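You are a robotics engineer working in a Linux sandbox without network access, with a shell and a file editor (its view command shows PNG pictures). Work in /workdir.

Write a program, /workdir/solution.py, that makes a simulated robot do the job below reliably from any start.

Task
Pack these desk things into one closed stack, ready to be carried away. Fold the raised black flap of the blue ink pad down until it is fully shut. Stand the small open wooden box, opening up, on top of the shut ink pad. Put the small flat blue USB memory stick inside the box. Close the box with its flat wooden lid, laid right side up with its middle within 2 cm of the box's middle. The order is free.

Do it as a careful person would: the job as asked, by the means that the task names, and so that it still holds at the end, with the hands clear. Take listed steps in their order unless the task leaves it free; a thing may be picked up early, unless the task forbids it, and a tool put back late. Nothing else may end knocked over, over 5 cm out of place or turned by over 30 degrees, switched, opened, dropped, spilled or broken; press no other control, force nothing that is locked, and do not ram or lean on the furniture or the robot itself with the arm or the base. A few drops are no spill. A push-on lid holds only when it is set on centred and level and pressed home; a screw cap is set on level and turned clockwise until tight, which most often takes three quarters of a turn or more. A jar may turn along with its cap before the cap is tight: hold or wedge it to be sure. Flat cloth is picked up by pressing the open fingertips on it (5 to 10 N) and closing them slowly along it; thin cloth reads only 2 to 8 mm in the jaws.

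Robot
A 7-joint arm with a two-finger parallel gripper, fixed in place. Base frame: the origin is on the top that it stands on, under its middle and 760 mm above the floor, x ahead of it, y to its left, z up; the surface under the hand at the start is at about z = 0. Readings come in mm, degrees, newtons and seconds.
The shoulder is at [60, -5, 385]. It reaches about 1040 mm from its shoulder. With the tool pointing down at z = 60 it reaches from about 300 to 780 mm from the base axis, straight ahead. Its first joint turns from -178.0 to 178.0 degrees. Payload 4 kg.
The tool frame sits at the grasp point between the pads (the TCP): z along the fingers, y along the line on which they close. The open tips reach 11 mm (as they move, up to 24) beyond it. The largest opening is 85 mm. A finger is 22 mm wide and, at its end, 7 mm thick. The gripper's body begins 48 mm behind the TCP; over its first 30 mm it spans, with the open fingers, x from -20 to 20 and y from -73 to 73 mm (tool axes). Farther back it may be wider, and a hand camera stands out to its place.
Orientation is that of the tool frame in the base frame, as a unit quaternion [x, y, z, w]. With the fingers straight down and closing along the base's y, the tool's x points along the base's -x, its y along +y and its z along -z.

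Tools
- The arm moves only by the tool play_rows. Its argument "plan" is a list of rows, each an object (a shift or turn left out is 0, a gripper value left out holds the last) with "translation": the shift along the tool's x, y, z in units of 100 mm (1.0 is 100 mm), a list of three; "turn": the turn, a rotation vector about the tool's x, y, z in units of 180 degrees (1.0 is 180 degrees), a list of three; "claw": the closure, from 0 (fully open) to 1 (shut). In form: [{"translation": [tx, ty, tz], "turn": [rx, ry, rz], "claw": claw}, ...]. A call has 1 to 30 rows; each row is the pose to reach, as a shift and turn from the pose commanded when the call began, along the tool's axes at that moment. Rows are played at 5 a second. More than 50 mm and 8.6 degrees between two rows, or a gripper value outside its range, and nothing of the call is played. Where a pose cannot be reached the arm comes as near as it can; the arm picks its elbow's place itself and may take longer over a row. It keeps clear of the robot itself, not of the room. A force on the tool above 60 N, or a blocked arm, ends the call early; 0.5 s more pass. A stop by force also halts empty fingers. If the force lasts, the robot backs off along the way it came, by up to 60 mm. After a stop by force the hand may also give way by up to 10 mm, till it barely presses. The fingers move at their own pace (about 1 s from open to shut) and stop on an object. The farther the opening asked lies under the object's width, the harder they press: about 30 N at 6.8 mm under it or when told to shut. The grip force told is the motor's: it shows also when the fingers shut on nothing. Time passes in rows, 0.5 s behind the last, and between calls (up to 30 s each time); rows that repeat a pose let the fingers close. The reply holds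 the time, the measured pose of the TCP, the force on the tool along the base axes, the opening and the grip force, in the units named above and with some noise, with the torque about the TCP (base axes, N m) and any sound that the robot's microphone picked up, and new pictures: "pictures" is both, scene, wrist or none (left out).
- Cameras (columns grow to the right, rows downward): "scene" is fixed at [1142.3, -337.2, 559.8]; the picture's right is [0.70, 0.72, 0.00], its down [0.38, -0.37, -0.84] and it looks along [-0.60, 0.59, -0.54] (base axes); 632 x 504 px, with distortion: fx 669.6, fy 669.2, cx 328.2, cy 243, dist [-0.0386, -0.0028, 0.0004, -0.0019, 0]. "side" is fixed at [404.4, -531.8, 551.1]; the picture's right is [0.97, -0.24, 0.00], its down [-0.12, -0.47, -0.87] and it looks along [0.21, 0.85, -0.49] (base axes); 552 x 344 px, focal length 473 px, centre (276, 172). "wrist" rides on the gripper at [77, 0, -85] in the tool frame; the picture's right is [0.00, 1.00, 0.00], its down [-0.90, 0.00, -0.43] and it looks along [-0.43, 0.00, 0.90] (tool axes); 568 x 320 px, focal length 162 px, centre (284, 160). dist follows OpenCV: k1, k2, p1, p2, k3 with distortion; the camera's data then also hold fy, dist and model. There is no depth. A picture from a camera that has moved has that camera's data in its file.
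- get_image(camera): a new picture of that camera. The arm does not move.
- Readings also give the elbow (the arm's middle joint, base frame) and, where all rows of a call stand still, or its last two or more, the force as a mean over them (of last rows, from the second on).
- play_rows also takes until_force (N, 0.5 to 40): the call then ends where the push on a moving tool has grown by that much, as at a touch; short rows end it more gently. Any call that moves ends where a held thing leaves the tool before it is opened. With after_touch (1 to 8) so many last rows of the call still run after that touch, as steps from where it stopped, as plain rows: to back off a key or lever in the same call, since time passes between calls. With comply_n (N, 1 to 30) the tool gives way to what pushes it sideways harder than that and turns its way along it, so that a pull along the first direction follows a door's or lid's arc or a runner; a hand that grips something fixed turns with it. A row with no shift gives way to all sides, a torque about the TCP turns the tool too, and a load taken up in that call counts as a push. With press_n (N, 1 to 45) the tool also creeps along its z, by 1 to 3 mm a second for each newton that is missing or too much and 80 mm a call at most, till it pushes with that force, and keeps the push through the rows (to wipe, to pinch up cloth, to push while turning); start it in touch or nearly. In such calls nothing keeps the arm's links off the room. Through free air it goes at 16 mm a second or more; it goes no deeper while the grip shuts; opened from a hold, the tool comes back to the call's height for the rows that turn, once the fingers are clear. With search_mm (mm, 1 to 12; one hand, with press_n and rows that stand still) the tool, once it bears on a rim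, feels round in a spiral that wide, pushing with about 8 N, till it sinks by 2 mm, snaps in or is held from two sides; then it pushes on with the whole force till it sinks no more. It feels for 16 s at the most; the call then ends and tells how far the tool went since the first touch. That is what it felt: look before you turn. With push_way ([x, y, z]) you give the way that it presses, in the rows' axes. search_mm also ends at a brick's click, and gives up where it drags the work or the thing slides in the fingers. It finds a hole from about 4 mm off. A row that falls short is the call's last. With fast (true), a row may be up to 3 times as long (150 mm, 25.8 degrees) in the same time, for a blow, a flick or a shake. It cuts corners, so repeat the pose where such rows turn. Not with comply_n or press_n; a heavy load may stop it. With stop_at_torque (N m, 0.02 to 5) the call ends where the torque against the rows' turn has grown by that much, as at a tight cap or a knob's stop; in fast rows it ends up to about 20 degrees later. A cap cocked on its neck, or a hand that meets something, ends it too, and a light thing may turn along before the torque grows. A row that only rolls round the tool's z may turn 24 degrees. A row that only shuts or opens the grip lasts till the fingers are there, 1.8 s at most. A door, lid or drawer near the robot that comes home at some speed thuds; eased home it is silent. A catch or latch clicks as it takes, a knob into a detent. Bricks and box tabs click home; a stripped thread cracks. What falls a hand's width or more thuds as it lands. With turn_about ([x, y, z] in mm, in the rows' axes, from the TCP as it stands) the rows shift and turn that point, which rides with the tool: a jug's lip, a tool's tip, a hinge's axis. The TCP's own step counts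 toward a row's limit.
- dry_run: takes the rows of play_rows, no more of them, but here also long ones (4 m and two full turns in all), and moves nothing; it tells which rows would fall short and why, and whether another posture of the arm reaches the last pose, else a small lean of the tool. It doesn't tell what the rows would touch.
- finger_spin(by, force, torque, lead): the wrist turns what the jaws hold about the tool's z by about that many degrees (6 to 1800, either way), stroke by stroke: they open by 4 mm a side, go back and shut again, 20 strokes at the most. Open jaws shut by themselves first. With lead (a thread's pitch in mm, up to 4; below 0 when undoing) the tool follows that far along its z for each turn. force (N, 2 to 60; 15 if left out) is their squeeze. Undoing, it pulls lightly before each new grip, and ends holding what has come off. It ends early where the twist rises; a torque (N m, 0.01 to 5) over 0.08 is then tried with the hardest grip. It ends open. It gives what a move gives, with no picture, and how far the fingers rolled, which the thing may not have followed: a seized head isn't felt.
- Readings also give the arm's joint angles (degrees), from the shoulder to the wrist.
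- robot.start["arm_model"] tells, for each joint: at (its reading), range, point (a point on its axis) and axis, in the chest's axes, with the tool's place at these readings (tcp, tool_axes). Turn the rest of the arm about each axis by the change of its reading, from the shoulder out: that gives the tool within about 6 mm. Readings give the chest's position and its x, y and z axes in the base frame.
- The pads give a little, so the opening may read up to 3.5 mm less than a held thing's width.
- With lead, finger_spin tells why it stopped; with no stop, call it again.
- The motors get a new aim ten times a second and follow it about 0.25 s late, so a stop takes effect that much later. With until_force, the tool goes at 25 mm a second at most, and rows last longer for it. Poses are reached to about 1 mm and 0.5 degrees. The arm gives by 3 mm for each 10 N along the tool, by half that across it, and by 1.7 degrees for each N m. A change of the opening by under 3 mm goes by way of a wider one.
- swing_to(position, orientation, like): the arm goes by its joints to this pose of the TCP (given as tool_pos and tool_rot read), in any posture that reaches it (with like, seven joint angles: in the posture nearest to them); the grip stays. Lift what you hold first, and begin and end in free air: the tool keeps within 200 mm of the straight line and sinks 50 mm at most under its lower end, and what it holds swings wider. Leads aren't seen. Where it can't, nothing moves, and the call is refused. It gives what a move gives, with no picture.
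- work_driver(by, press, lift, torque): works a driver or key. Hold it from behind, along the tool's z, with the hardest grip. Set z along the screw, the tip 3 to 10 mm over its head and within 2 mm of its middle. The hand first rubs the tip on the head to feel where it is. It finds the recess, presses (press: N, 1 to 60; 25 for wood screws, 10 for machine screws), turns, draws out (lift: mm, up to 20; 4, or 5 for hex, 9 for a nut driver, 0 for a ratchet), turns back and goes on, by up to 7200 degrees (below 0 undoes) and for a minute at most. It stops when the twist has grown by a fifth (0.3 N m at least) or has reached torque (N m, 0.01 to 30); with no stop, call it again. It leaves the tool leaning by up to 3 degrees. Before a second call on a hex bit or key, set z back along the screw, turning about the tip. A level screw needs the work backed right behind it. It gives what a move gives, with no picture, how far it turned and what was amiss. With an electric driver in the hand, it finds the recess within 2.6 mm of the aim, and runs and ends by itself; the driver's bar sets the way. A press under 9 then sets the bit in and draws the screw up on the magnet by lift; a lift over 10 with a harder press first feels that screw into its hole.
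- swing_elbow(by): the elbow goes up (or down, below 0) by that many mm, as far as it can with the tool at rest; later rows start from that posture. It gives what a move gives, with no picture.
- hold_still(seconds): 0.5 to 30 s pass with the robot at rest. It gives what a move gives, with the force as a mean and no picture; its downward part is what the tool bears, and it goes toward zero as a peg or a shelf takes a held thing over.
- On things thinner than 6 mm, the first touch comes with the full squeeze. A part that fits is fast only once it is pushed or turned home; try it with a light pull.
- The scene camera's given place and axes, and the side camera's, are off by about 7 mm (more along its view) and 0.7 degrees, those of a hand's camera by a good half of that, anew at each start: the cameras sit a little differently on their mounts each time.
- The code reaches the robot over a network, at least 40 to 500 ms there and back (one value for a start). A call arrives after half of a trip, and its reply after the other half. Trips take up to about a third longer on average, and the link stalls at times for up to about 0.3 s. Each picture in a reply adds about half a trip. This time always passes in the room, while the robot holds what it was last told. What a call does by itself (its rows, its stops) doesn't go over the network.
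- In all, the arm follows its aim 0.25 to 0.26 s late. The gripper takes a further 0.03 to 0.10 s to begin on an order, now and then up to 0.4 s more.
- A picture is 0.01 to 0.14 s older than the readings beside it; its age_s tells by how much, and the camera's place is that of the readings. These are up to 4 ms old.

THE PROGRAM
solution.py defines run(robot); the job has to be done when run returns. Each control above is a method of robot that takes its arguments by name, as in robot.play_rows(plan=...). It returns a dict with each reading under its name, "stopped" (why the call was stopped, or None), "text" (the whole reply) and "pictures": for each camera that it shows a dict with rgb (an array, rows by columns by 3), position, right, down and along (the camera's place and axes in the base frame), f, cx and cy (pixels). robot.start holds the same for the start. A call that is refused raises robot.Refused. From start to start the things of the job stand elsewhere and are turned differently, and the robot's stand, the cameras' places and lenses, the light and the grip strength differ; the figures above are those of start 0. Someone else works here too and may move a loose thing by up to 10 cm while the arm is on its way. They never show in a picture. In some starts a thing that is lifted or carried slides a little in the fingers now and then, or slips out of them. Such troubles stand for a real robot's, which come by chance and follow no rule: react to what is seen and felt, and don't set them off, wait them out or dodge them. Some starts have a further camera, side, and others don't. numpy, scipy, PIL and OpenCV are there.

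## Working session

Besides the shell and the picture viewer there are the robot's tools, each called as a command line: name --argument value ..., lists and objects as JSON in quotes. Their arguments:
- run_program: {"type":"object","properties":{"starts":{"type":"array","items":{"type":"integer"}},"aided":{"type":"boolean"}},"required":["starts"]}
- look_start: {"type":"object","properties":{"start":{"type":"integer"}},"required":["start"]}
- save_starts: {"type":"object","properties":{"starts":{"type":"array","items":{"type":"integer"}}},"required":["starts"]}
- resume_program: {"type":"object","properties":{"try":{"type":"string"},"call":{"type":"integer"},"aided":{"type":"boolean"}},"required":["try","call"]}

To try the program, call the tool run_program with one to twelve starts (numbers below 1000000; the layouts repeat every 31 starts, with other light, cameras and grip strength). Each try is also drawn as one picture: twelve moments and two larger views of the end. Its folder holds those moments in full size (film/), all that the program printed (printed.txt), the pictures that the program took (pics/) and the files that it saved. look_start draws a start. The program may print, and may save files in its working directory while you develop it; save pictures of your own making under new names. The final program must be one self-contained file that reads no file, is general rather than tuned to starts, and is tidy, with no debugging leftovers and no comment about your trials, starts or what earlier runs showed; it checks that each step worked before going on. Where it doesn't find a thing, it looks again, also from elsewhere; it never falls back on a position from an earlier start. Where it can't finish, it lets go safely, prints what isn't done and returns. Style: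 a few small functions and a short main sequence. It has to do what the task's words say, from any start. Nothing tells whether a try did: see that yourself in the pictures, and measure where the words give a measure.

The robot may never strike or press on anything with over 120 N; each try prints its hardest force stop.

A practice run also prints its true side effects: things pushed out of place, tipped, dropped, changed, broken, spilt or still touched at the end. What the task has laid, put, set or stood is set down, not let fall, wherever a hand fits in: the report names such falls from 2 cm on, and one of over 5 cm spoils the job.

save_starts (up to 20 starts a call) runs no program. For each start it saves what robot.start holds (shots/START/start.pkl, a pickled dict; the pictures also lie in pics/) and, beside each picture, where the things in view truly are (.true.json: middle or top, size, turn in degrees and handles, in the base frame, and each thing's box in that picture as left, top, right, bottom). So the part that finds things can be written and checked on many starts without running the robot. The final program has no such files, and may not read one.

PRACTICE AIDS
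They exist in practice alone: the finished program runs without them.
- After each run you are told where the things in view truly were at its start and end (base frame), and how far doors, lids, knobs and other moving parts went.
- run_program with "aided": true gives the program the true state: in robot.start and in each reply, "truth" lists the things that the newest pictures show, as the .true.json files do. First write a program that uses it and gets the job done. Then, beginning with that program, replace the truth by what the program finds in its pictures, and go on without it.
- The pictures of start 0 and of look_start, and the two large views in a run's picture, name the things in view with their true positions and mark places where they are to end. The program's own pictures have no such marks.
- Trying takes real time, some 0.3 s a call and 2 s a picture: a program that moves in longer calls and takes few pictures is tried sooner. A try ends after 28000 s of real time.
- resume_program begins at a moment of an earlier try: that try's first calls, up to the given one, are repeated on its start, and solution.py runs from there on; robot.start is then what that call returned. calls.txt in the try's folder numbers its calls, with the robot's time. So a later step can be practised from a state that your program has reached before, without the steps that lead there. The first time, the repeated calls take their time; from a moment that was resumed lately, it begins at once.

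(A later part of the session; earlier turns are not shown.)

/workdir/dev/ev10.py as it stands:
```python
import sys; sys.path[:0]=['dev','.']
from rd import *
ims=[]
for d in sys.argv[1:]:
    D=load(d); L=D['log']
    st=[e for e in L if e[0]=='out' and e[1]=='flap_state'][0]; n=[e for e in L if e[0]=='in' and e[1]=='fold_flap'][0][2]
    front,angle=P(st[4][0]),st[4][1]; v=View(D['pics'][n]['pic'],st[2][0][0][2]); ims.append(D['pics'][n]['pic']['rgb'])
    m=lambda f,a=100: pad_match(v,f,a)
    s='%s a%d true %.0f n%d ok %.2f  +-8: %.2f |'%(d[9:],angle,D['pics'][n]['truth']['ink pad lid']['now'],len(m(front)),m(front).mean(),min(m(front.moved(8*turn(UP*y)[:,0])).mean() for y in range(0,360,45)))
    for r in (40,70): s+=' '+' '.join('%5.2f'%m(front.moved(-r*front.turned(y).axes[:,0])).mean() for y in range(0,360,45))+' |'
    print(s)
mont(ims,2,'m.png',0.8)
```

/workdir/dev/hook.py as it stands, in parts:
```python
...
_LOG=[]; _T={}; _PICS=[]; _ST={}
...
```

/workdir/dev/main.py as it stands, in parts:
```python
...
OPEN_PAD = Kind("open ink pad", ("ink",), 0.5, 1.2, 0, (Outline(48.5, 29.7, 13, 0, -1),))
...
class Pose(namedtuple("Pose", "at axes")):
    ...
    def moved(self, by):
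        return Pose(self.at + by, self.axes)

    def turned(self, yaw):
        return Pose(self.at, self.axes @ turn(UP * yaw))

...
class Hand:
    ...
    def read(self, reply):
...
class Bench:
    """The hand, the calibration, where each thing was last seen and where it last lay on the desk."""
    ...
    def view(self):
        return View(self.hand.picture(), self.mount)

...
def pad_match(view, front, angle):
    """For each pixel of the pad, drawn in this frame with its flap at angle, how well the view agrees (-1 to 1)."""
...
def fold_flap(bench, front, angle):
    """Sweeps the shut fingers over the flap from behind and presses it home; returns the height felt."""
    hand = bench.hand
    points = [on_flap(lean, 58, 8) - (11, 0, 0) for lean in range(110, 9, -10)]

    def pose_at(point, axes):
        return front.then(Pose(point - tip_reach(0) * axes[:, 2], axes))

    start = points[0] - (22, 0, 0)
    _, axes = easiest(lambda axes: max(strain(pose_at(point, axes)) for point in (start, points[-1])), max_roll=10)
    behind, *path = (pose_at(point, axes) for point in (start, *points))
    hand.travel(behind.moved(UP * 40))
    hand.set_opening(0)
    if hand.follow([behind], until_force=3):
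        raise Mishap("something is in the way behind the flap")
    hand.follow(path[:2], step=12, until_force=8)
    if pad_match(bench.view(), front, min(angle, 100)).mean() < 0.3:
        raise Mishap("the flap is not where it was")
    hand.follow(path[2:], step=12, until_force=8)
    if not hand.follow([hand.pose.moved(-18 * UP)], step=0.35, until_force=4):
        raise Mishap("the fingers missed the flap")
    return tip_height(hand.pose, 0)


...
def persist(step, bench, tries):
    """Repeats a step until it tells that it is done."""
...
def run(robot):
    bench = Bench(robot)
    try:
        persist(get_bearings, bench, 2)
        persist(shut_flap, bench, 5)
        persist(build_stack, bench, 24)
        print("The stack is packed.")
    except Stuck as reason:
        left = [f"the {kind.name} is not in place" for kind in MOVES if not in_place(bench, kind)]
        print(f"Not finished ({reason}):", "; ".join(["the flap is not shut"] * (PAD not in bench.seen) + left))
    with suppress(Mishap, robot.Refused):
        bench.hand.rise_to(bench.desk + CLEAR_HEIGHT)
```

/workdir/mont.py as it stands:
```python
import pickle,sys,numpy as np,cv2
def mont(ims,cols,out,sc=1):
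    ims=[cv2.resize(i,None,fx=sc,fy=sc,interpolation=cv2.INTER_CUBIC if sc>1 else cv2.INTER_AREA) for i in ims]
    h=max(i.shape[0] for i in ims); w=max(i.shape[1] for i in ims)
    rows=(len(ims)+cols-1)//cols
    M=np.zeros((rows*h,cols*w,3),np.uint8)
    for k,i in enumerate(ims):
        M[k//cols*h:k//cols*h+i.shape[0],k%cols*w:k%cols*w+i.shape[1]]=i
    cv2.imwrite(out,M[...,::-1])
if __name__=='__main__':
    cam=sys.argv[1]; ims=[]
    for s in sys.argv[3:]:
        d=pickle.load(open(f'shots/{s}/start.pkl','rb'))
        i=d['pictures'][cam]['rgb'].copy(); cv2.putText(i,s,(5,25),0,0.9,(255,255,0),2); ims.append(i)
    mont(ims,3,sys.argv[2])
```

View /workdir/m.png

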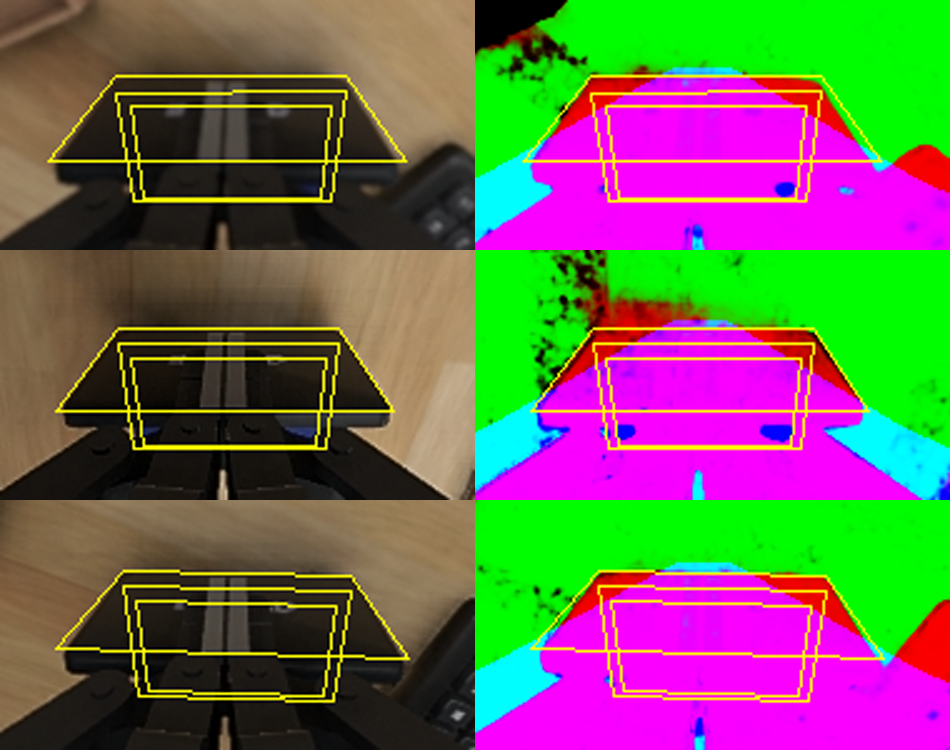

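```bash
cd /workdir && sed -i 's/m=lambda f,a=100: pad_match(v,f,a)/m=lambda f,a=95: pad_match(v,f,a)<-.8/; s/min(m(front.moved(8/max(m(front.moved(6/' dev/ev10.py && python dev/ev10.py runs/029_start* 2>/dev/null
```

```text
start0 a110 true 100 n10993 ok 0.12  +-8: 0.28 |  0.60  0.66  0.50  0.78  0.77  0.76  0.48  0.64 |  0.73  0.90  0.73  0.94  0.95  0.93  0.72  0.89 |
start11 a110 true 98 n751 ok 0.07  +-8: 0.37 |  0.92  0.81  0.82  0.76   nan  0.78  0.68  0.88 |  0.98  0.98  0.88  1.00   nan  0.20  0.80  1.00 |
start13 a110 true 100 n750 ok 0.02  +-8: 0.22 |  0.74  0.65  0.81  0.67   nan  0.69  0.78  0.76 |  0.93  0.92  0.88  1.00   nan  1.00  0.85  0.99 |
start195 a110 true 97 n664 ok 0.03  +-8: 0.40 |  0.97  0.91  0.84  0.80   nan  0.81  0.42  0.90 |  0.98  0.98  0.91   nan   nan  0.00  0.36  1.00 |
start20 a110 true 100 n12283 ok 0.07  +-8: 0.23 |  0.58  0.60  0.44  0.72  0.74  0.77  0.46  0.61 |  0.75  0.87  0.69  0.85  0.92  0.94  0.72  0.88 |
start22 a110 true 97 n13216 ok 0.05  +-8: 0.21 |  0.58  0.60  0.44  0.75  0.79  0.75  0.45  0.60 |  0.76  0.88  0.70  0.94  0.92  0.93  0.70  0.88 |
start4 a110 true 96 n17424 ok 0.05  +-8: 0.23 |  0.53  0.55  0.44  0.71  0.76  0.71  0.45  0.55 |  0.77  0.82  0.70  0.92  0.94  0.92  0.70  0.82 |
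start5 a110 true 98 n1345 ok 0.04  +-8: 0.20 |  0.80  0.70  0.76  0.67   nan  0.49  0.72  0.74 |  0.98  0.98  0.87  1.00   nan  0.90  0.83  0.99 |
```

```bash
cd /workdir && python - <<'EOF'
s=open('dev/main.py').read()
a='''    if pad_match(bench.view(), front, min(angle, 100)).mean() < 0.3:
'''
assert a in s
s=s.replace(a,'''    if angle > 80 and np.mean(pad_match(bench.view(), front, min(angle, 95)) < -0.8) > 0.4:
''')
s=s.replace("persist(shut_flap, bench, 5)","persist(shut_flap, bench, 6)")
open('dev/main.py','w').write(s)
EOF
cat > dev/x8.py <<'EOF'

def _harness(robot):
    global fold_flap, pad_match
    bench=Bench(robot); persist(get_bearings,bench,2)
    rng=np.random.default_rng(int(abs(robot.start['tool_pos'][0])*10)); real=fold_flap; match=pad_match; n=[0]
    def fake(bench,front,angle):
        global pad_match
        n[0]+=1
        if n[0]>2: return real(bench,front,angle)
        way=rng.choice([-1,1])*(rng.uniform(70,100) if n[0]==1 else rng.uniform(20,90)); r=rng.uniform(55,80) if n[0]==1 else rng.uniform(40,70)
        f=front.moved(-r*front.turned(way).axes[:,0]).turned(rng.uniform(-15,15))
        _LOG.append(('note','FAKE %.0fmm %.0fdeg'%(r,way)))
        if n[0]==2: pad_match=lambda *a: np.ones(3)
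        try: return real(bench,f,angle)
        finally: pad_match=match; bench.seen[OPEN_PAD]=f
    fold_flap=fake
    persist(shut_flap,bench,6)
_run=_harness
EOF
cat dev/main.py dev/hook.py dev/x8.py > solution.py
```

```text
(no output)
```

run_program --starts '[40,42,44,51,35,48]' --aided true

```text
start 40: the program ran to its end; ended at 142 s after 80 calls; force stops 0; side effects: none; picture: runs/030_start40/film.png
truly, at the start (base frame, mm): ink pad lid middle [667.0, 196.0, 41.0], turned to 110.1 degrees (shut 0.0, open 180.0); wooden card box middle [830.0, 217.0, 12.0], turned 173.0 degrees; ink pad middle [645.0, 246.0, 7.0], turned -157.0 degrees; blue memory stick middle [820.0, 92.0, 5.0], turned 0.0 degrees; wooden lid middle [784.0, 10.0, 4.0], turned 0.0 degrees
truly, at the end (base frame, mm): ink pad lid middle [645.0, 246.0, 14.0], turned to -0.0 degrees (shut 0.0, open 180.0); wooden card box middle [830.0, 217.0, 12.0], turned 173.0 degrees; ink pad middle [645.0, 246.0, 7.0], turned -156.0 degrees; blue memory stick middle [820.0, 92.0, 5.0], turned 0.0 degrees; wooden lid middle [784.0, 10.0, 4.0], turned 0.0 degrees; battery pack middle [510.0, 400.0, 28.0], turned 0.0 degrees; battery pack middle [500.0, 470.0, 28.0], turned 10.0 degrees; microfibre cloth middle [777.0, 469.0, 3.0]; spray bottle trigger middle [605.0, 537.0, 180.0], turned to -0.0 degrees (shut 0.0, open 20.0); battery charger middle [420.0, 450.0, 17.0], turned 0.0 degrees; spray bottle middle [575.0, 545.0, 112.0], turned 165.0 degrees; keyboard middle [330.0, 235.0, 13.0], turned 1.0 degrees; water bottle middle [670.0, 580.0, 107.0], turned 0.0 degrees; orange memory stick middle [320.0, 358.0, 5.0], turned 20.0 degrees; lid middle [670.0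, 580.0, 210.0], turned 0.0 degrees; sponge middle [1060.0, 225.0, 16.0]
truly, parts that move: ink pad lid turns from 0 (shut) to 180 (open) degrees: 110.1 at the start, -0 to 110.1 on the way, -0 at the end; spray bottle trigger turns from 0 (shut) to 20 (open) degrees: -0 at the start, -0 to -0 on the way, -0 at the end
Trying again: the flap is not where it was

start 42: the program ran to its end; ended at 138 s after 85 calls; force stops 0; side effects: none; picture: runs/030_start42/film.png
truly, at the start (base frame, mm): ink pad lid middle [473.0, 209.0, 41.0], turned to 110.1 degrees (shut 0.0, open 180.0); wooden card box middle [584.0, 257.0, 12.0], turned -115.0 degrees; ink pad middle [437.0, 250.0, 7.0], turned -139.0 degrees; blue memory stick middle [620.0, 92.0, 5.0], turned 0.0 degrees; wooden lid middle [546.0, 112.0, 4.0], turned 0.0 degrees; spray bottle trigger middle [405.0, 537.0, 180.0], turned to -0.0 degrees (shut 0.0, open 20.0); lid middle [470.0, 580.0, 210.0], turned 0.0 degrees; battery pack middle [310.0, 400.0, 28.0], turned 0.0 degrees; spray bottle middle [375.0, 545.0, 112.0], turned 165.0 degrees; battery pack middle [300.0, 470.0, 28.0], turned 10.0 degrees; water bottle middle [470.0, 580.0, 107.0], turned 0.0 degrees; microfibre cloth middle [577.0, 469.0, 3.0]; battery charger middle [220.0, 450.0, 17.0], turned 0.0 degrees; desk mains plug middle [580.0, 688.0, 170.0], turned 0.0 degrees; orange memory stick middle [120.0, 358.0, 5.0], turned 20.0 degrees; keyboard middle [130.0, 235.0, 13.0], turned 1.0 degrees
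truly, at the end (base frame, mm): ink pad lid middle [436.0, 252.0, 14.0], turned to -0.0 degrees (shut 0.0, open 180.0); wooden card box middle [584.0, 257.0, 12.0], turned -115.0 degrees; ink pad middle [436.0, 252.0, 7.0], turned -141.0 degrees; blue memory stick middle [620.0, 92.0, 5.0], turned 0.0 degrees; wooden lid middle [546.0, 112.0, 4.0], turned 0.0 degrees; battery pack middle [310.0, 400.0, 28.0], turned 0.0 degrees; battery pack middle [300.0, 470.0, 28.0], turned 10.0 degrees; microfibre cloth middle [577.0, 469.0, 3.0]; spray bottle trigger middle [405.0, 537.0, 180.0], turned to -0.0 degrees (shut 0.0, open 20.0); battery charger middle [220.0, 450.0, 17.0], turned 0.0 degrees; keyboard middle [130.0, 235.0, 13.0], turned 1.0 degrees; spray bottle middle [375.0, 545.0, 112.0], turned 165.0 degrees; orange memory stick middle [120.0, 358.0, 5.0], turned 20.0 degrees; water bottle middle [470.0, 580.0, 107.0], turned 0.0 degrees; lid middle [470.0, 580.0, 210.0], turned 0.0 degrees; battery charger lead middle [221.0, 610.0, -17.0]
truly, parts that move: ink pad lid turns from 0 (shut) to 180 (open) degrees: 110.1 at the start, -0 to 110.1 on the way, -0 at the end; spray bottle trigger turns from 0 (shut) to 20 (open) degrees: -0 at the start, -0 to -0 on the way, -0 at the end
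Trying again: the flap is not where it was

start 44: the program ran to its end; ended at 138 s after 88 calls; force stops 0; side effects: none; picture: runs/030_start44/film.png
truly, at the start (base frame, mm): ink pad lid middle [542.0, 204.0, 41.0], turned to 110.1 degrees (shut 0.0, open 180.0); wooden card box middle [630.0, 253.0, 12.0], turned 128.0 degrees; ink pad middle [488.0, 198.0, 7.0], turned -84.0 degrees; blue memory stick middle [620.0, 92.0, 5.0], turned 0.0 degrees; wooden lid middle [450.0, 7.0, 4.0], turned 0.0 degrees; sponge middle [860.0, 225.0, 16.0]
truly, at the end (base frame, mm): ink pad lid middle [485.0, 197.0, 14.0], turned to -0.0 degrees (shut 0.0, open 180.0); wooden card box middle [630.0, 253.0, 12.0], turned 128.0 degrees; ink pad middle [485.0, 197.0, 7.0], turned -86.0 degrees; blue memory stick middle [620.0, 92.0, 5.0], turned 0.0 degrees; wooden lid middle [450.0, 7.0, 4.0], turned 0.0 degrees; battery pack middle [310.0, 400.0, 28.0], turned 0.0 degrees; microfibre cloth middle [577.0, 469.0, 3.0]; battery pack middle [300.0, 470.0, 28.0], turned 10.0 degrees; keyboard middle [130.0, 235.0, 13.0], turned 1.0 degrees; spray bottle middle [375.0, 545.0, 112.0], turned 165.0 degrees; sponge middle [860.0, 225.0, 16.0]; battery charger middle [220.0, 450.0, 17.0], turned 0.0 degrees; water bottle middle [470.0, 580.0, 107.0], turned 0.0 degrees; lid middle [470.0, 580.0, 210.0], turned 0.0 degrees; orange memory stick middle [120.0, 358.0, 5.0], turned 20.0 degrees
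truly, parts that move: ink pad lid turns from 0 (shut) to 180 (open) degrees: 110.1 at the start, -0 to 110.1 on the way, -0 at the end; spray bottle trigger turns from 0 (shut) to 20 (open) degrees: -0 at the start, -0 to -0 on the way, -0 at the end
Trying again: the flap is not where it was

start 51: the program ran to its end; ended at 113 s after 78 calls; force stops 0; side effects: none; picture: runs/030_start51/film.png
truly, at the start (base frame, mm): ink pad lid middle [626.0, 189.0, 1.0], turned to 110.1 degrees (shut 0.0, open 180.0); wooden card box middle [539.0, 166.0, -28.0], turned -131.0 degrees; ink pad middle [677.0, 210.0, -33.0], turned 112.0 degrees; blue memory stick middle [480.0, 308.0, -35.0], turned 180.0 degrees; wooden lid middle [782.0, 348.0, -36.0], turned 180.0 degrees; sponge middle [240.0, 175.0, -24.0]
truly, at the end (base frame, mm): ink pad lid middle [681.0, 209.0, -26.0], turned to -0.0 degrees (shut 0.0, open 180.0); wooden card box middle [539.0, 166.0, -28.0], turned -131.0 degrees; ink pad middle [681.0, 209.0, -33.0], turned 111.0 degrees; blue memory stick middle [480.0, 308.0, -35.0], turned 180.0 degrees; wooden lid middle [782.0, 348.0, -36.0], turned 180.0 degrees; battery pack middle [790.0, 0.0, -12.0], turned 180.0 degrees; keyboard middle [970.0, 165.0, -27.0], turned -179.0 degrees; battery pack middle [800.0, -70.0, -12.0], turned -170.0 degrees; microfibre cloth middle [523.0, -69.0, -37.0]; battery charger middle [880.0, -50.0, -23.0], turned 180.0 degrees; spray bottle trigger middle [695.0, -137.0, 140.0], turned to -0.0 degrees (shut 0.0, open 20.0); spray bottle middle [725.0, -145.0, 72.0], turned -15.0 degrees; water bottle middle [630.0, -180.0, 67.0], turned 180.0 degrees; lid middle [630.0, -180.0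, 170.0], turned 180.0 degrees; sponge middle [240.0, 175.0, -24.0]
truly, parts that move: ink pad lid turns from 0 (shut) to 180 (open) degrees: 110.1 at the start, -0 to 110.1 on the way, -0 at the end; spray bottle trigger turns from 0 (shut) to 20 (open) degrees: -0 at the start, -0 to -0 on the way, -0 at the end
Trying again: the flap is not where it was

start 35: the program ran to its end; ended at 140 s after 86 calls; force stops 0; side effects: none; picture: runs/030_start35/film.png
truly, at the start (base frame, mm): ink pad lid middle [500.0, 123.0, 41.0], turned to 110.1 degrees (shut 0.0, open 180.0); wooden card box middle [564.0, 352.0, 12.0], turned -11.0 degrees; ink pad middle [555.0, 126.0, 7.0], turned 93.0 degrees; blue memory stick middle [620.0, 92.0, 5.0], turned 0.0 degrees; wooden lid middle [437.0, 25.0, 4.0], turned 0.0 degrees; battery pack middle [310.0, 400.0, 28.0], turned 0.0 degrees; spray bottle trigger middle [405.0, 537.0, 180.0], turned to -0.0 degrees (shut 0.0, open 20.0); battery pack middle [300.0, 470.0, 28.0], turned 10.0 degrees; lid middle [470.0, 580.0, 210.0], turned 0.0 degrees; keyboard middle [130.0, 235.0, 13.0], turned 1.0 degrees; spray bottle middle [375.0, 545.0, 112.0], turned 165.0 degrees; microfibre cloth middle [577.0, 469.0, 3.0]; battery charger middle [220.0, 450.0, 17.0], turned 0.0 degrees; water bottle middle [470.0, 580.0, 107.0], turned 0.0 degrees; orange memory stick middle [120.0, 358.0, 5.0], turned 20.0 degrees
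truly, at the end (base frame, mm): ink pad lid middle [560.0, 125.0, 14.0], turned to -0.0 degrees (shut 0.0, open 180.0); wooden card box middle [564.0, 352.0, 12.0], turned -11.0 degrees; ink pad middle [560.0, 125.0, 7.0], turned 89.0 degrees; blue memory stick middle [620.0, 92.0, 5.0], turned 0.0 degrees; wooden lid middle [437.0, 25.0, 4.0], turned 0.0 degrees; sponge middle [860.0, 225.0, 16.0]; microfibre cloth middle [577.0, 469.0, 3.0]; battery pack middle [310.0, 400.0, 28.0], turned 0.0 degrees
truly, parts that move: ink pad lid turns from 0 (shut) to 180 (open) degrees: 110.1 at the start, -0 to 110.1 on the way, -0 at the end; spray bottle trigger turns from 0 (shut) to 20 (open) degrees: -0 at the start, -0 to -0 on the way, -0 at the end
Trying again: the flap is not where it was

start 48: the program ran to its end; ended at 176 s after 114 calls; force stops 0; side effects: none; picture: runs/030_start48/film.png
truly, at the start (base frame, mm): ink pad lid middle [410.0, 254.0, 41.0], turned to 110.1 degrees (shut 0.0, open 180.0); wooden card box middle [615.0, 291.0, 12.0], turned 32.0 degrees; ink pad middle [454.0, 286.0, 7.0], turned 126.0 degrees; blue memory stick middle [620.0, 92.0, 5.0], turned 0.0 degrees; wooden lid middle [412.0, 57.0, 4.0], turned 0.0 degrees; spray bottle trigger middle [405.0, 537.0, 180.0], turned to -0.0 degrees (shut 0.0, open 20.0); battery pack middle [310.0, 400.0, 28.0], turned 0.0 degrees; battery pack middle [300.0, 470.0, 28.0], turned 10.0 degrees; lid middle [470.0, 580.0, 210.0], turned 0.0 degrees; spray bottle middle [375.0, 545.0, 112.0], turned 165.0 degrees; battery charger middle [220.0, 450.0, 17.0], turned 0.0 degrees; keyboard middle [130.0, 235.0, 13.0], turned 1.0 degrees; orange memory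 stick middle [120.0, 358.0, 5.0], turned 20.0 degrees; water bottle middle [470.0, 580.0, 107.0], turned 0.0 degrees; backup key middle [26.0, 418.0, 30.0], slid to -0.0 (shut 0.0, open 2.0); microfibre cloth middle [577.0, 469.0, 3.0]
truly, at the end (base frame, mm): ink pad lid middle [455.0, 287.0, 14.0], turned to -0.0 degrees (shut 0.0, open 180.0); wooden card box middle [615.0, 291.0, 12.0], turned 32.0 degrees; ink pad middle [455.0, 287.0, 7.0], turned 127.0 degrees; blue memory stick middle [620.0, 92.0, 5.0], turned 0.0 degrees; wooden lid middle [412.0, 57.0, 4.0], turned 0.0 degrees; battery pack middle [310.0, 400.0, 28.0], turned 0.0 degrees; microfibre cloth middle [577.0, 469.0, 3.0]; battery pack middle [300.0, 470.0, 28.0], turned 10.0 degrees; spray bottle trigger middle [405.0, 537.0, 180.0], turned to -0.0 degrees (shut 0.0, open 20.0); spray bottle middle [375.0, 545.0, 112.0], turned 165.0 degrees; water bottle middle [470.0, 580.0, 107.0], turned 0.0 degrees; battery charger middle [220.0, 450.0, 17.0], turned 0.0 degrees; lid middle [470.0, 580.0, 210.0], turned 0.0 degrees; keyboard middle [130.0, 235.0, 13.0], turned 1.0 degrees; orange memory stick middle [120.0, 358.0, 5.0], turned 20.0 degrees; desk mains cord middle [617.0, 637.0, 13.0]
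truly, parts that move: ink pad lid turns from 0 (shut) to 180 (open) degrees: 110.1 at the start, -0 to 110.1 on the way, -0 at the end; spray bottle trigger turns from 0 (shut) to 20 (open) degrees: -0 at the start, -0 to -0 on the way, -0 at the end; backup key slides from 0 (shut) to 2 (open) mm: -0 at the start, -0 to -0 on the way, -0 at the end
Trying again: the flap is not where it was
Trying again: the fingers missed the flap
```

```bash
cd /workdir; python dev/rd.py runs/030_start* | sed -E 's/cal\[[^]]*\]//g; s/^(runs\S+).*(k pad#6)/\1 \2/' | cut -c1-170; cp dev/main.py dev/main_v7.py
```

```text
runs/030_start35 k pad#6[0.1 0.5 0.3] a110 FAKE 79mm 89deg 
  64 FLAP RAISE ('the flap is not where it was') k pad#9[0.6 -0.0 -0.1] k pad#11[-0.2 0.4 0.3] a110 FAKE 56mm -44deg 
  97 FLAP HEARD(thud) felt 15.2  -0.3 k pad#14[0.4 0.6 0.2]
runs/030_start40 k pad#6[-0.7 0.0 0.7] a110 FAKE 75mm 90deg 
  59 FLAP RAISE ('the flap is not where it was') k pad#9[-0.5 0.3 0.2] k pad#11[-0.5 -0.1 0.6] a110 FAKE 44mm 45deg 
  97 FLAP felt 15.4  -0.1 k pad#14[-1.1 0.1 -0.3]
runs/030_start42 k pad#6[-0.6 0.4 -0.1] a110 FAKE 69mm 96deg 
  59 FLAP RAISE ('the flap is not where it was') k pad#9[-0.5 0.7 -0.0] k pad#11[0.0 0.2 -0.2] a110 FAKE 51mm -42deg 
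  91 FLAP HEARD(thud) felt 15.5  0.0 k pad#14[-0.2 0.5 0.2]
runs/030_start44 k pad#6[0.4 -0.6 0.4] a110 FAKE 68mm -96deg 
  62 FLAP RAISE ('the flap is not where it was') k pad#9[-0.5 -1.3 0.9] k pad#11[0.3 -0.3 -0.1] a90 FAKE 47mm 88deg 
  93 FLAP HEARD(thud) felt 15.6  0.1 k pad#14[0.9 -0.1 0.4]
runs/030_start48 k pad#6[1.1 -0.6 0.0] a110 FAKE 67mm 83deg 
  61 FLAP RAISE ('the flap is not where it was') k pad#9[-0.0 0.1 0.7] k pad#11[-0.7 -2.3 -0.2] a110 FAKE 61mm 29deg 
  92 FLAP RAISE ('the fingers missed the flap') k pad#14[0.2 -0.9 -0.0] k pad#16[-0.7 -3.2 -0.4] a70 
  137 FLAP HEARD(thud) felt 15.7  0.2 k pad#18[0.0 -0.7 -0.1]
runs/030_start51 k pad#6[-0.1 0.3 -0.1] a110 FAKE 56mm 86deg 
  46 FLAP RAISE ('the flap is not where it was') k pad#9[0.2 0.4 0.5] k pad#11[0.0 0.6 0.4] a100 FAKE 52mm -74deg 
  75 FLAP HEARD(thud) felt -24.4  -39.9 k pad#14[-0.4 0.4 0.3]
```

```bash
cd /workdir && cp dev/main.py solution.py && python -c "import solution" && awk 'length>120' solution.py | wc -l && wc -l solution.py && sed -n 1,420p solution.py
```

```text
0
825 solution.py
"""Packs the ink pad, the wooden box, the memory stick and the lid into one closed stack.

Lengths are in mm and angles in degrees. A thing's frame sits in the middle of its underside,
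with x along its long side.
"""
from collections import namedtuple
from contextlib import suppress
from itertools import combinations, product

import cv2
import numpy as np
from scipy.optimize import least_squares
from scipy.spatial.transform import Rotation

UP = np.array([0.0, 0.0, 1.0])
SHOULDER = np.array([60.0, 0.0, 385.0])
HAND_LENGTH = 309.5
FULLY_OPEN = 85
LOOK_HEIGHT = 110
CLEAR_HEIGHT = 150

# Colours as (brightness, pinkness, yellowness) relative to the desk: mean and spread.
COLOURS = {
    "desk": ((-0.05, 0.0, 0.0), (0.25, 0.018, 0.06)),
    "floor": ((-0.8, 0.3, 0.05), (0.4, 0.07, 0.1)),
    "pale wood": ((-0.05, 0.068, -0.07), (0.22, 0.018, 0.035)),
    "dark wood": ((-0.5, 0.11, -0.03), (0.3, 0.022, 0.045)),
    "ink": ((-1.0, 0.24, -1.04), (0.4, 0.07, 0.13)),
    "blue": ((-0.5, 0.05, -0.68), (0.45, 0.08, 0.14)),
    "black": ((-1.6, 0.04, -0.27), (0.6, 0.07, 0.14)),
}

# A level rectangle of edges. wall: seen from outside (1), from inside (-1) or always (0).
# shade: its outside is mostly brighter (1), darker (-1) or either (0).
Outline = namedtuple("Outline", "half_length half_width height wall shade")
# colours: its own, then what may lie in it. likeness, edges: the least of each that counts as found.
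# seat: its height over the desk in the finished stack. outlines: its top comes first.
Kind = namedtuple("Kind", "name colours likeness edges seat outlines")
OPEN_PAD = Kind("open ink pad", ("ink",), 0.5, 1.2, 0, (Outline(48.5, 29.7, 13, 0, -1),))
PAD = Kind("shut ink pad", ("black",), 0.5, 1.6, 0, (Outline(54, 35, 16, 0, 1), Outline(55, 36, 2, 1, 1)))
HALF_SHUT_PAD = Kind("half-shut ink pad", ("black or ink",), 0.4, 1.3, 0,
                     (Outline(54, 35, 13, 0, 1), Outline(55, 36, 2, 1, 1)))
BOX = Kind("box", ("dark wood", "blue"), 0.1, 3.1, 16,
           (Outline(48.7, 30.3, 23.5, 0, -1), Outline(45.2, 27, 23.5, 0, 1),
            Outline(49, 31, 0.5, 1, 0), Outline(45, 27, 4, -1, 0)))
LID = Kind("lid", ("pale wood",), 0.3, 1.45, 37, (Outline(48.5, 30.5, 8, 0, -1), Outline(48.7, 30.7, 3.3, 1, 0)))
STICK = Kind("memory stick", ("blue",), 0.62, 1.4, 20, (Outline(22.3, 9.2, 9.5, 0, 1), Outline(22.5, 9.5, 1, 1, 1)))
STICK_ON_EDGE = STICK._replace(outlines=(Outline(22.3, 4.7, 18.5, 0, 1), Outline(22.5, 5, 1, 1, 1)))

# How a thing is moved: onto what; its width; the opening to take it and to let it go; the fingertips'
# height over its underside; how far the hand may lean sideways; its height on the way; how exactly it must lie.
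Move = namedtuple("Move", "onto width opening release tips roll carry slack")
MOVES = {
    BOX: Move(PAD, 62, 80, 74, 8, 8, 34, 9),
    STICK: Move(BOX, 19, 32, 24, -0.5, 12, 47, 25),
    LID: Move(BOX, 62, 77, 72, 1, 2, 47, 6),
}


class Mishap(Exception):
    """A step went wrong in a way that looking and trying again may mend."""


class Stuck(Exception):
    """The job cannot be finished."""


# ---------------------------------------------------------------- geometry

def turn(rotation_vectors):
    return Rotation.from_rotvec(rotation_vectors, degrees=True).as_matrix()


def turn_vector(axes):
    return Rotation.from_matrix(axes).as_rotvec(degrees=True)


def wrap(angle, period=360):
    return (angle + period / 2) % period - period / 2


def bearing(vector):
    return np.degrees(np.arctan2(vector[1], vector[0]))


def apart(a, b):
    return np.linalg.norm((a - b)[..., :2], axis=-1)


def grid(middle, half, step):
    x, y = np.meshgrid(*[np.arange(-half, half + step / 2, step)] * 2)
    return middle + np.stack([x, y, 0 * x], -1)


class Pose(namedtuple("Pose", "at axes")):
    def point(self, local):
        return self.at + np.asarray(local) @ self.axes.T

    def then(self, other):
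        return Pose(self.point(other.at), self.axes @ other.axes)

    def inverse(self):
        return Pose(-self.at @ self.axes, self.axes.T)

    def moved(self, by):
        return Pose(self.at + by, self.axes)

    def turned(self, yaw):
        return Pose(self.at, self.axes @ turn(UP * yaw))

    def level(self, height):
        return Pose(np.r_[self.at[:2], height], turn(UP * bearing(self.axes[:, 0])))

    def tilt(self):
        return np.degrees(np.arccos(min(1, self.axes[2, 2])))


# ---------------------------------------------------------------- pictures

def sample(image, pixels):
    flat = pixels.reshape(len(pixels), -1, 2).astype(np.float32)
    return cv2.remap(image, flat, None, cv2.INTER_LINEAR).reshape(pixels.shape[:-1] + image.shape[2:])


class Camera:
    """A picture's geometry; mount corrects the given place (shift and turn in the camera's axes)."""

    def __init__(self, picture, mount):
        given = Pose(np.array(picture["position"]), np.column_stack([picture[k] for k in ("right", "down", "along")]))
        self.origin, self.axes = given.then(Pose(mount[:3], turn(mount[3:6])))
        self.focal, self.centre = picture["f"], np.array([picture["cx"], picture["cy"]]) - 0.5

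    def pixels(self, points):
        local = (points - self.origin) @ self.axes
        return local[..., :2] / np.maximum(local[..., 2:], 1) * self.focal + self.centre

    def on_plane(self, pixels, height):
        rays = np.c_[(pixels - self.centre) / self.focal, np.ones(len(pixels))] @ self.axes.T
        return self.origin + rays * (height - self.origin[2]) / rays[:, 2:]


def tones(rgb):
    """Brightness, pinkness and yellowness relative to the desk, which cancels exposure and colour cast."""
    red, green, blue = np.moveaxis(np.log(cv2.GaussianBlur(np.float32(rgb), (0, 0), 0.7) + 8), -1, 0)
    tone = np.dstack([green, red - green - 0.7 * (green - blue), green - blue])
    wood = (green > np.median(green) - 0.1) & (green - blue > 0.15) & (red > green - 0.05)
    return tone - np.median(tone[wood if wood.any() else ~wood], axis=0)


class View(Camera):
    """A picture as maps: each colour's likelihood, the edges' slopes and what is not hidden."""

    def __init__(self, picture, mount=np.zeros(6)):
        super().__init__(picture, mount)
        tone = tones(picture["rgb"])
        odds = {name: np.exp(-0.5 * np.square((tone - mean) / spread).sum(-1)) / np.prod(spread)
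                for name, (mean, spread) in COLOURS.items()}
        total = sum(odds.values()) + 2
        self.colour = {name: np.float32(odd / total) for name, odd in odds.items()}
        self.colour["black or ink"] = self.colour["black"] + self.colour["ink"]
        shade = np.dstack([2 * np.exp(tone[..., 0] / 2), 3 * tone[..., 1], 1.3 * tone[..., 2]])
        slopes = np.gradient(shade, axis=(1, 0))
        busy = cv2.GaussianBlur(np.sqrt(np.square(slopes).sum((0, 3))), (0, 0), 2)
        self.slopes = [slope / (0.04 + 1.6 * busy[..., None]) for slope in slopes]
        self.clear = np.ones_like(busy)
        for polygon in picture.get("hidden", ()):
            self.hide(polygon)

    def hide(self, polygon):
        for image in (self.clear, *self.slopes):
            cv2.fillPoly(image, [np.int32(self.pixels(polygon))], 0)


def share(views, colour, points):
    """How far each point has this colour in the views that show it; 0.5 where none does."""
    seen, votes = 0.1, 0.05
    for view in views:
        pixels = view.pixels(points)
        clear = sample(view.clear, pixels)
        seen, votes = seen + clear, votes + clear * sample(view.colour[colour], pixels)
    return votes / seen


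# ---------------------------------------------------------------- calibration on the desk's grain

def grain(picture, camera, points):
    """The wood grain at these points of the desk as a grey image, and where there is wood."""
    red, green, blue = np.moveaxis(sample(np.float32(picture["rgb"]), camera.pixels(points)), -1, 0)
    wood = (red > 1.1 * blue) & (green > 0.62 * red) & (green > 0.45 * np.percentile(picture["rgb"][..., 1], 85))
    wood = cv2.erode(np.uint8(wood), np.ones((15, 15)))
    grey = np.log(red + green + blue + 10)
    detail = cv2.GaussianBlur(grey, (0, 0), 0.8) - cv2.GaussianBlur(grey, (0, 0), 5)
    return np.clip(detail, -0.06, 0.06) * wood, wood


def grain_matches(pictures, mount, middle, levels):
    """Pixels of pairs of pictures that show the same spot of the desk."""
    points = grid(middle, 240, 1.5)
    cameras = [Camera(picture, mount) for picture in pictures]
    maps = [grain(picture, camera, points) for picture, camera in zip(pictures, cameras)]
    for i, j in combinations(range(len(pictures)), 2):
        first, second = (np.uint8(128 + 2000 * maps[k][0]) for k in (i, j))
        both = cv2.erode(maps[i][1] & maps[j][1], np.ones((15, 15)))
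        spots = cv2.goodFeaturesToTrack(first, 150, 0.02, 10, mask=both, blockSize=11)
        if spots is None:
            continue
        there = cv2.calcOpticalFlowPyrLK(first, second, spots, None, maxLevel=levels)[0]
        back = cv2.calcOpticalFlowPyrLK(second, first, there, None, maxLevel=levels)[0]
        good = apart(back, spots)[:, 0] < 0.5
        yield [(k, cameras[k].pixels(points[0, 0] + np.pad(1.5 * cells[good, 0], ((0, 0), (0, 1)))))
               for k, cells in ((i, spots), (j, there))]


def calibrate(pictures, middle, desk=None):
    """The hand camera's mount and the desk's height (unless given) at which the pictures agree."""
    def agreement(height):
        points = grid(np.r_[middle[:2], height], 200, 4)
        maps = np.array([grain(picture, Camera(picture, np.zeros(6)), points)[0] for picture in pictures])
        return np.square(maps.sum(0)).sum() / (np.square(maps).sum() + 1e-9)

    def misfit(guess):
        cameras = [Camera(picture, guess) for picture in pictures]
        gaps = [cameras[i].on_plane(a, guess[6]) - cameras[j].on_plane(b, guess[6]) for (i, a), (j, b) in matches]
        prior = np.r_[guess[:3] / 10, guess[3:6]]
        known = [] if desk is None else np.full(500, guess[6] - desk)
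        return np.concatenate([gap[:, :2].ravel() for gap in gaps] + [prior, known])

    guess = np.r_[np.zeros(6), max(range(-100, 101, 10), key=agreement) if desk is None else desk]
    for levels in (2, 0):
        matches = list(grain_matches(pictures, guess, np.r_[middle[:2], guess[6]], levels))
        guess = least_squares(misfit, guess, loss="soft_l1").x
        guess = least_squares(misfit, guess, loss="cauchy", f_scale=0.5).x
    return guess[:6], guess[6]


# ---------------------------------------------------------------- finding things

def candidates(kind, views, near, radius, step=2.5):
    """The two best level poses round near whose top has the kind's colour while its surroundings don't."""
    top = kind.outlines[0]
    points = grid(near + UP * 0.7 * top.height, radius + 70, step)
    colour = share(views, kind.colours[0], points)
    yaws, scores = np.arange(0, 180, 6), []
    for yaw in yaws:
        x, y, _ = np.moveaxis(abs(grid(0, 75, step) @ turn(UP * yaw)), -1, 0)
        outside = np.maximum(x - top.half_length, y - top.half_width)
        inner, ring = outside < 0, (outside > 4) & (outside < 16)
        scores.append(cv2.filter2D(colour, -1, np.float32(inner / inner.sum() - ring / ring.sum())))
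    best = np.where(apart(points, near) < radius, np.max(scores, 0), 0)
    for _ in range(2):
        cell = np.unravel_index(best.argmax(), best.shape)
        yield best[cell], Pose(np.r_[points[cell][:2], near[2]], turn(UP * yaws[np.argmax(scores, 0)[cell]]))
        best[apart(points, points[cell]) < 30] = 0


def sides(outline, margin=0):
    """Points along the four sides of an outline grown by margin."""
    along = np.linspace(-0.85, 0.85, 12)
    return np.array([np.c_[(x - y * along) * outline.half_length + x * margin,
                           (y + x * along) * outline.half_width + y * margin, 0 * along + outline.height]
                     for x, y in ((1, 0), (-1, 0), (0, 1), (0, -1))])


def edge_strength(kind, view, at, axes):
    """For many poses, how clearly the view shows the kind's edges there."""
    points = np.concatenate([sides(outline) for outline in kind.outlines])
    _, _, _, wall, shade = np.repeat(kind.outlines, 4, axis=0).T
    normals = np.tile([(1, 0, 0), (-1, 0, 0), (0, 1, 0), (0, -1, 0)], (len(kind.outlines), 1)) * wall[:, None]
    normals[:, 2] = wall == 0
    to_base = axes.transpose(0, 2, 1)
    world = points @ to_base[:, None] + at[:, None, None]
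    visible = np.clip((normals @ to_base * (view.origin - world[:, :, 0])).sum(-1) / 20, 0, 1)
    pixels = view.pixels(world)
    run = pixels[:, :, -1:] - pixels[:, :, :1]
    run /= np.linalg.norm(run, axis=-1, keepdims=True) + 1e-6
    dx, dy = (sample(slope, pixels).reshape(*pixels.shape[:2], 2, -1, 3).mean(3) for slope in view.slopes)
    outward = dy * run[..., :1] - dx * run[..., 1:]
    outward[..., 0] *= np.where(outward[..., 0] * shade[:, None] < 0, 0.3, 1)
    return (np.log1p(np.linalg.norm(outward, axis=-1)).mean(-1) * visible).sum(-1)


def fit(kind, views, pose, spread=(3, 3, 0, 0, 0, 3)):
    """Shifts and turns the pose, by about spread in its own axes, until its edges match the views."""
    random = np.random.default_rng(0)
    freedom = np.count_nonzero(spread)
    steps = random.normal(0, spread, (100 * freedom ** 2, 6))
    for done in range(4 * freedom):
        at, axes = pose.point(steps[:, :3]), pose.axes @ turn(steps[:, 3:])
        score = np.mean([edge_strength(kind, view, at, axes) for view in views], axis=0)
        elite = steps[np.argsort(-score)[:20]]
        a, b, c = elite[random.integers(20, size=(3, 180))]
        steps = np.r_[elite, a + (b - c) / 3 + random.normal(0, spread, a.shape) / 4 * 0.5 ** (done / freedom)]
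    return score.max(), Pose(at[score.argmax()], axes[score.argmax()])


def likeness(kind, views, pose):
    """Near 1 where the top has the kind's colour and that colour ends on all four sides."""
    top = kind.outlines[0]
    inside = sum(share(views, colour, pose.point(sides(top) * (0.7, 0.5, 1))).mean() for colour in kind.colours)
    outside = share(views, kind.colours[0], pose.point(sides(top, 8 + 0.6 * top.height) * (1, 1, 0.5))).mean(1)
    return min(inside, 1) - np.sort(outside)[-2:].mean()


def locate(kind, views, areas, may_lean=False):
    """The kind's pose within the areas (middle at the height of its underside, radius), or None."""
    guesses = sorted((guess for area in areas for guess in candidates(kind, views, *area)), key=lambda g: -g[0])
    guesses = [pose for score, pose in guesses[:4] if score > max(0.2, 0.6 * guesses[0][0])]
    fits = [(*fit(kind, views, pose), kind) for pose in guesses]
    if may_lean and guesses:
        edges, pose = fit(kind, views, guesses[0], (4, 4, 6, 0 if kind is STICK else 12, 12, 4))
        if pose.point(sides(kind.outlines[0]) * (1, 1, 0))[..., 2].min() > min(at[2] for at, _ in areas) - 13:
            fits.append((edges / 1.2, pose, kind))
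    if kind is STICK:
        fits += [(*fit(STICK_ON_EDGE, views, pose), STICK_ON_EDGE) for pose in guesses[:2]]
    for edges, pose, shape in sorted(fits, key=lambda f: -f[0]):
        if edges > kind.edges and likeness(shape, views, pose) > kind.likeness:
            return pose if shape is kind else pose.then(Pose((0, 4.7, 9.5), turn([90, 0, 0])))
    return locate(HALF_SHUT_PAD, views, areas) if kind is OPEN_PAD else None


def leaning_lid(views, box):
    """The lid's pose if it stands against a side of the box, too steep and shaded to be located; else None."""
    starts = [box.turned(yaw).then(Pose((0, 40, 8), turn([-60, 0, 0]))) for yaw in (0, 180)]
    _, pose = max((fit(LID, views, start, (20, 4, 4, 8, 4, 4)) for start in starts), key=lambda f: f[0])
    return pose if share(views, "desk", pose.point(sides(LID.outlines[0], -10))).mean() < 0.15 else None


def confirm(kind, view, pose):
    """The pose refined in a new view that may show only part of the thing, or None if it has been moved."""
    now = fit(kind, [view], pose)[1]
    bare = share([view], "desk", now.point(sides(kind.outlines[0], -4))).mean(1)
    return now if bare.max() < 0.65 and apart(now.at, pose.at) < 6 else None


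# ---------------------------------------------------------------- the arm

def tip_reach(opening):
    """How far the fingertips reach beyond the TCP."""
    return np.sqrt(57.15 ** 2 - (opening / 2 - 4.9) ** 2) - 32.6


def wrist(pose):
    return pose.point(-HAND_LENGTH * UP) - SHOULDER


def wrist_roll(pose):
    """The hand's turn against the arm: 0 with the camera on the far side."""
    return wrap(bearing(pose.axes[:, 1]) + 90 - bearing(wrist(pose)))


def strain(pose):
    """How awkward a hand pose is for the arm; over 8 it is out of reach."""
    reach, out = np.linalg.norm(wrist(pose)), apart(wrist(pose), 0)
    comfort = (wrist_roll(pose) / 125) ** 4 + max(0, reach - 620) / 100 + max(0, 430 - out) / 50
    return comfort + max(0, reach - 714, 265 - reach)


def hand_axes(yaw, pitch=0, roll=0):
    """Fingers down, the camera towards yaw; pitch tips the fingers that way."""
    return Rotation.from_euler("ZYX", [yaw, -pitch, 180 + roll], degrees=True).as_matrix()


def fingertips_at(point, axes, opening):
    """The hand pose whose fingertips are round the point, their lowest corner at its height."""
    corner = 11 * abs(axes[2, 0]) + (opening / 2 + 4) * abs(axes[2, 1])
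    return Pose(point + corner * UP - tip_reach(opening) * axes[:, 2], axes)


def tip_height(pose, opening):
    return pose.at[2] - fingertips_at(0, pose.axes, opening).at[2]


def easiest(effort, yaws=(0, 180), max_roll=0):
    """The hand axes with the least effort(axes) and lean, and that cost."""
    options = product(yaws, range(-15, 56, 5), range(-max_roll, max_roll + 1, 2))
    return min(((effort(hand_axes(yaw, pitch, roll)) + (pitch / (25 if pitch > 0 else 12)) ** 2
                 + (roll / (max_roll + 0.1)) ** 2 + yaw % 180 / 90, hand_axes(yaw, pitch, roll))
                for yaw, pitch, roll in options), key=lambda option: option[0])


class Hand:
    def __init__(self, robot):
        self.robot, self.held_width = robot, None
        self.read(robot.start)

    def read(self, reply):
        self.pose = Pose(np.array(reply["tool_pos"]), Rotation.from_quat(reply["tool_rot"]).as_matrix())
        self.opening, self.joints = reply["opening"], np.array(reply["joint angles"])
        stopped = reply.get("stopped") or ""
        if self.held_width and (self.opening < self.held_width - 4 or "left the tool" in stopped):
            self.held_width = None
            raise Mishap("the thing slipped out of the fingers")
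        return stopped

    def follow(self, poses, step=40, **limits):
        """Moves through the poses in straight lines; true if a touch (until_force) ended the move."""
        path = [self.pose]
        for goal in poses:
            start = path[-1]
            shift, twist = goal.at - start.at, turn_vector(start.axes.T @ goal.axes)
            count = int(max(np.linalg.norm(shift) / step, np.linalg.norm(twist) / 8)) + 1
            path += [Pose(start.at + shift * part, start.axes @ turn(twist * part))
                     for part in np.arange(1, count + 1) / count]
        for first in range(1, len(path), 30):
            rows = [self.pose.inverse().then(pose) for pose in path[first:first + 30]]
            plan = [{"translation": (row.at / 100).tolist(), "turn": (turn_vector(row.axes) / 180).tolist()}
                    for row in rows]
            stopped = self.read(self.robot.play_rows(plan=plan, **limits))
            if "as was asked" in stopped:
                return True
            if "left the tool" in stopped:
                return self.follow(path[first:], step, **limits)
            if stopped:
                raise Mishap(stopped)
        return False

    def travel(self, goal):
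        """Moves through free air on an arc round the base, turning the hand the way that the last joint allows."""
        start = self.pose
        sweep = UP * wrap(bearing(goal.at) - bearing(start.at))
```

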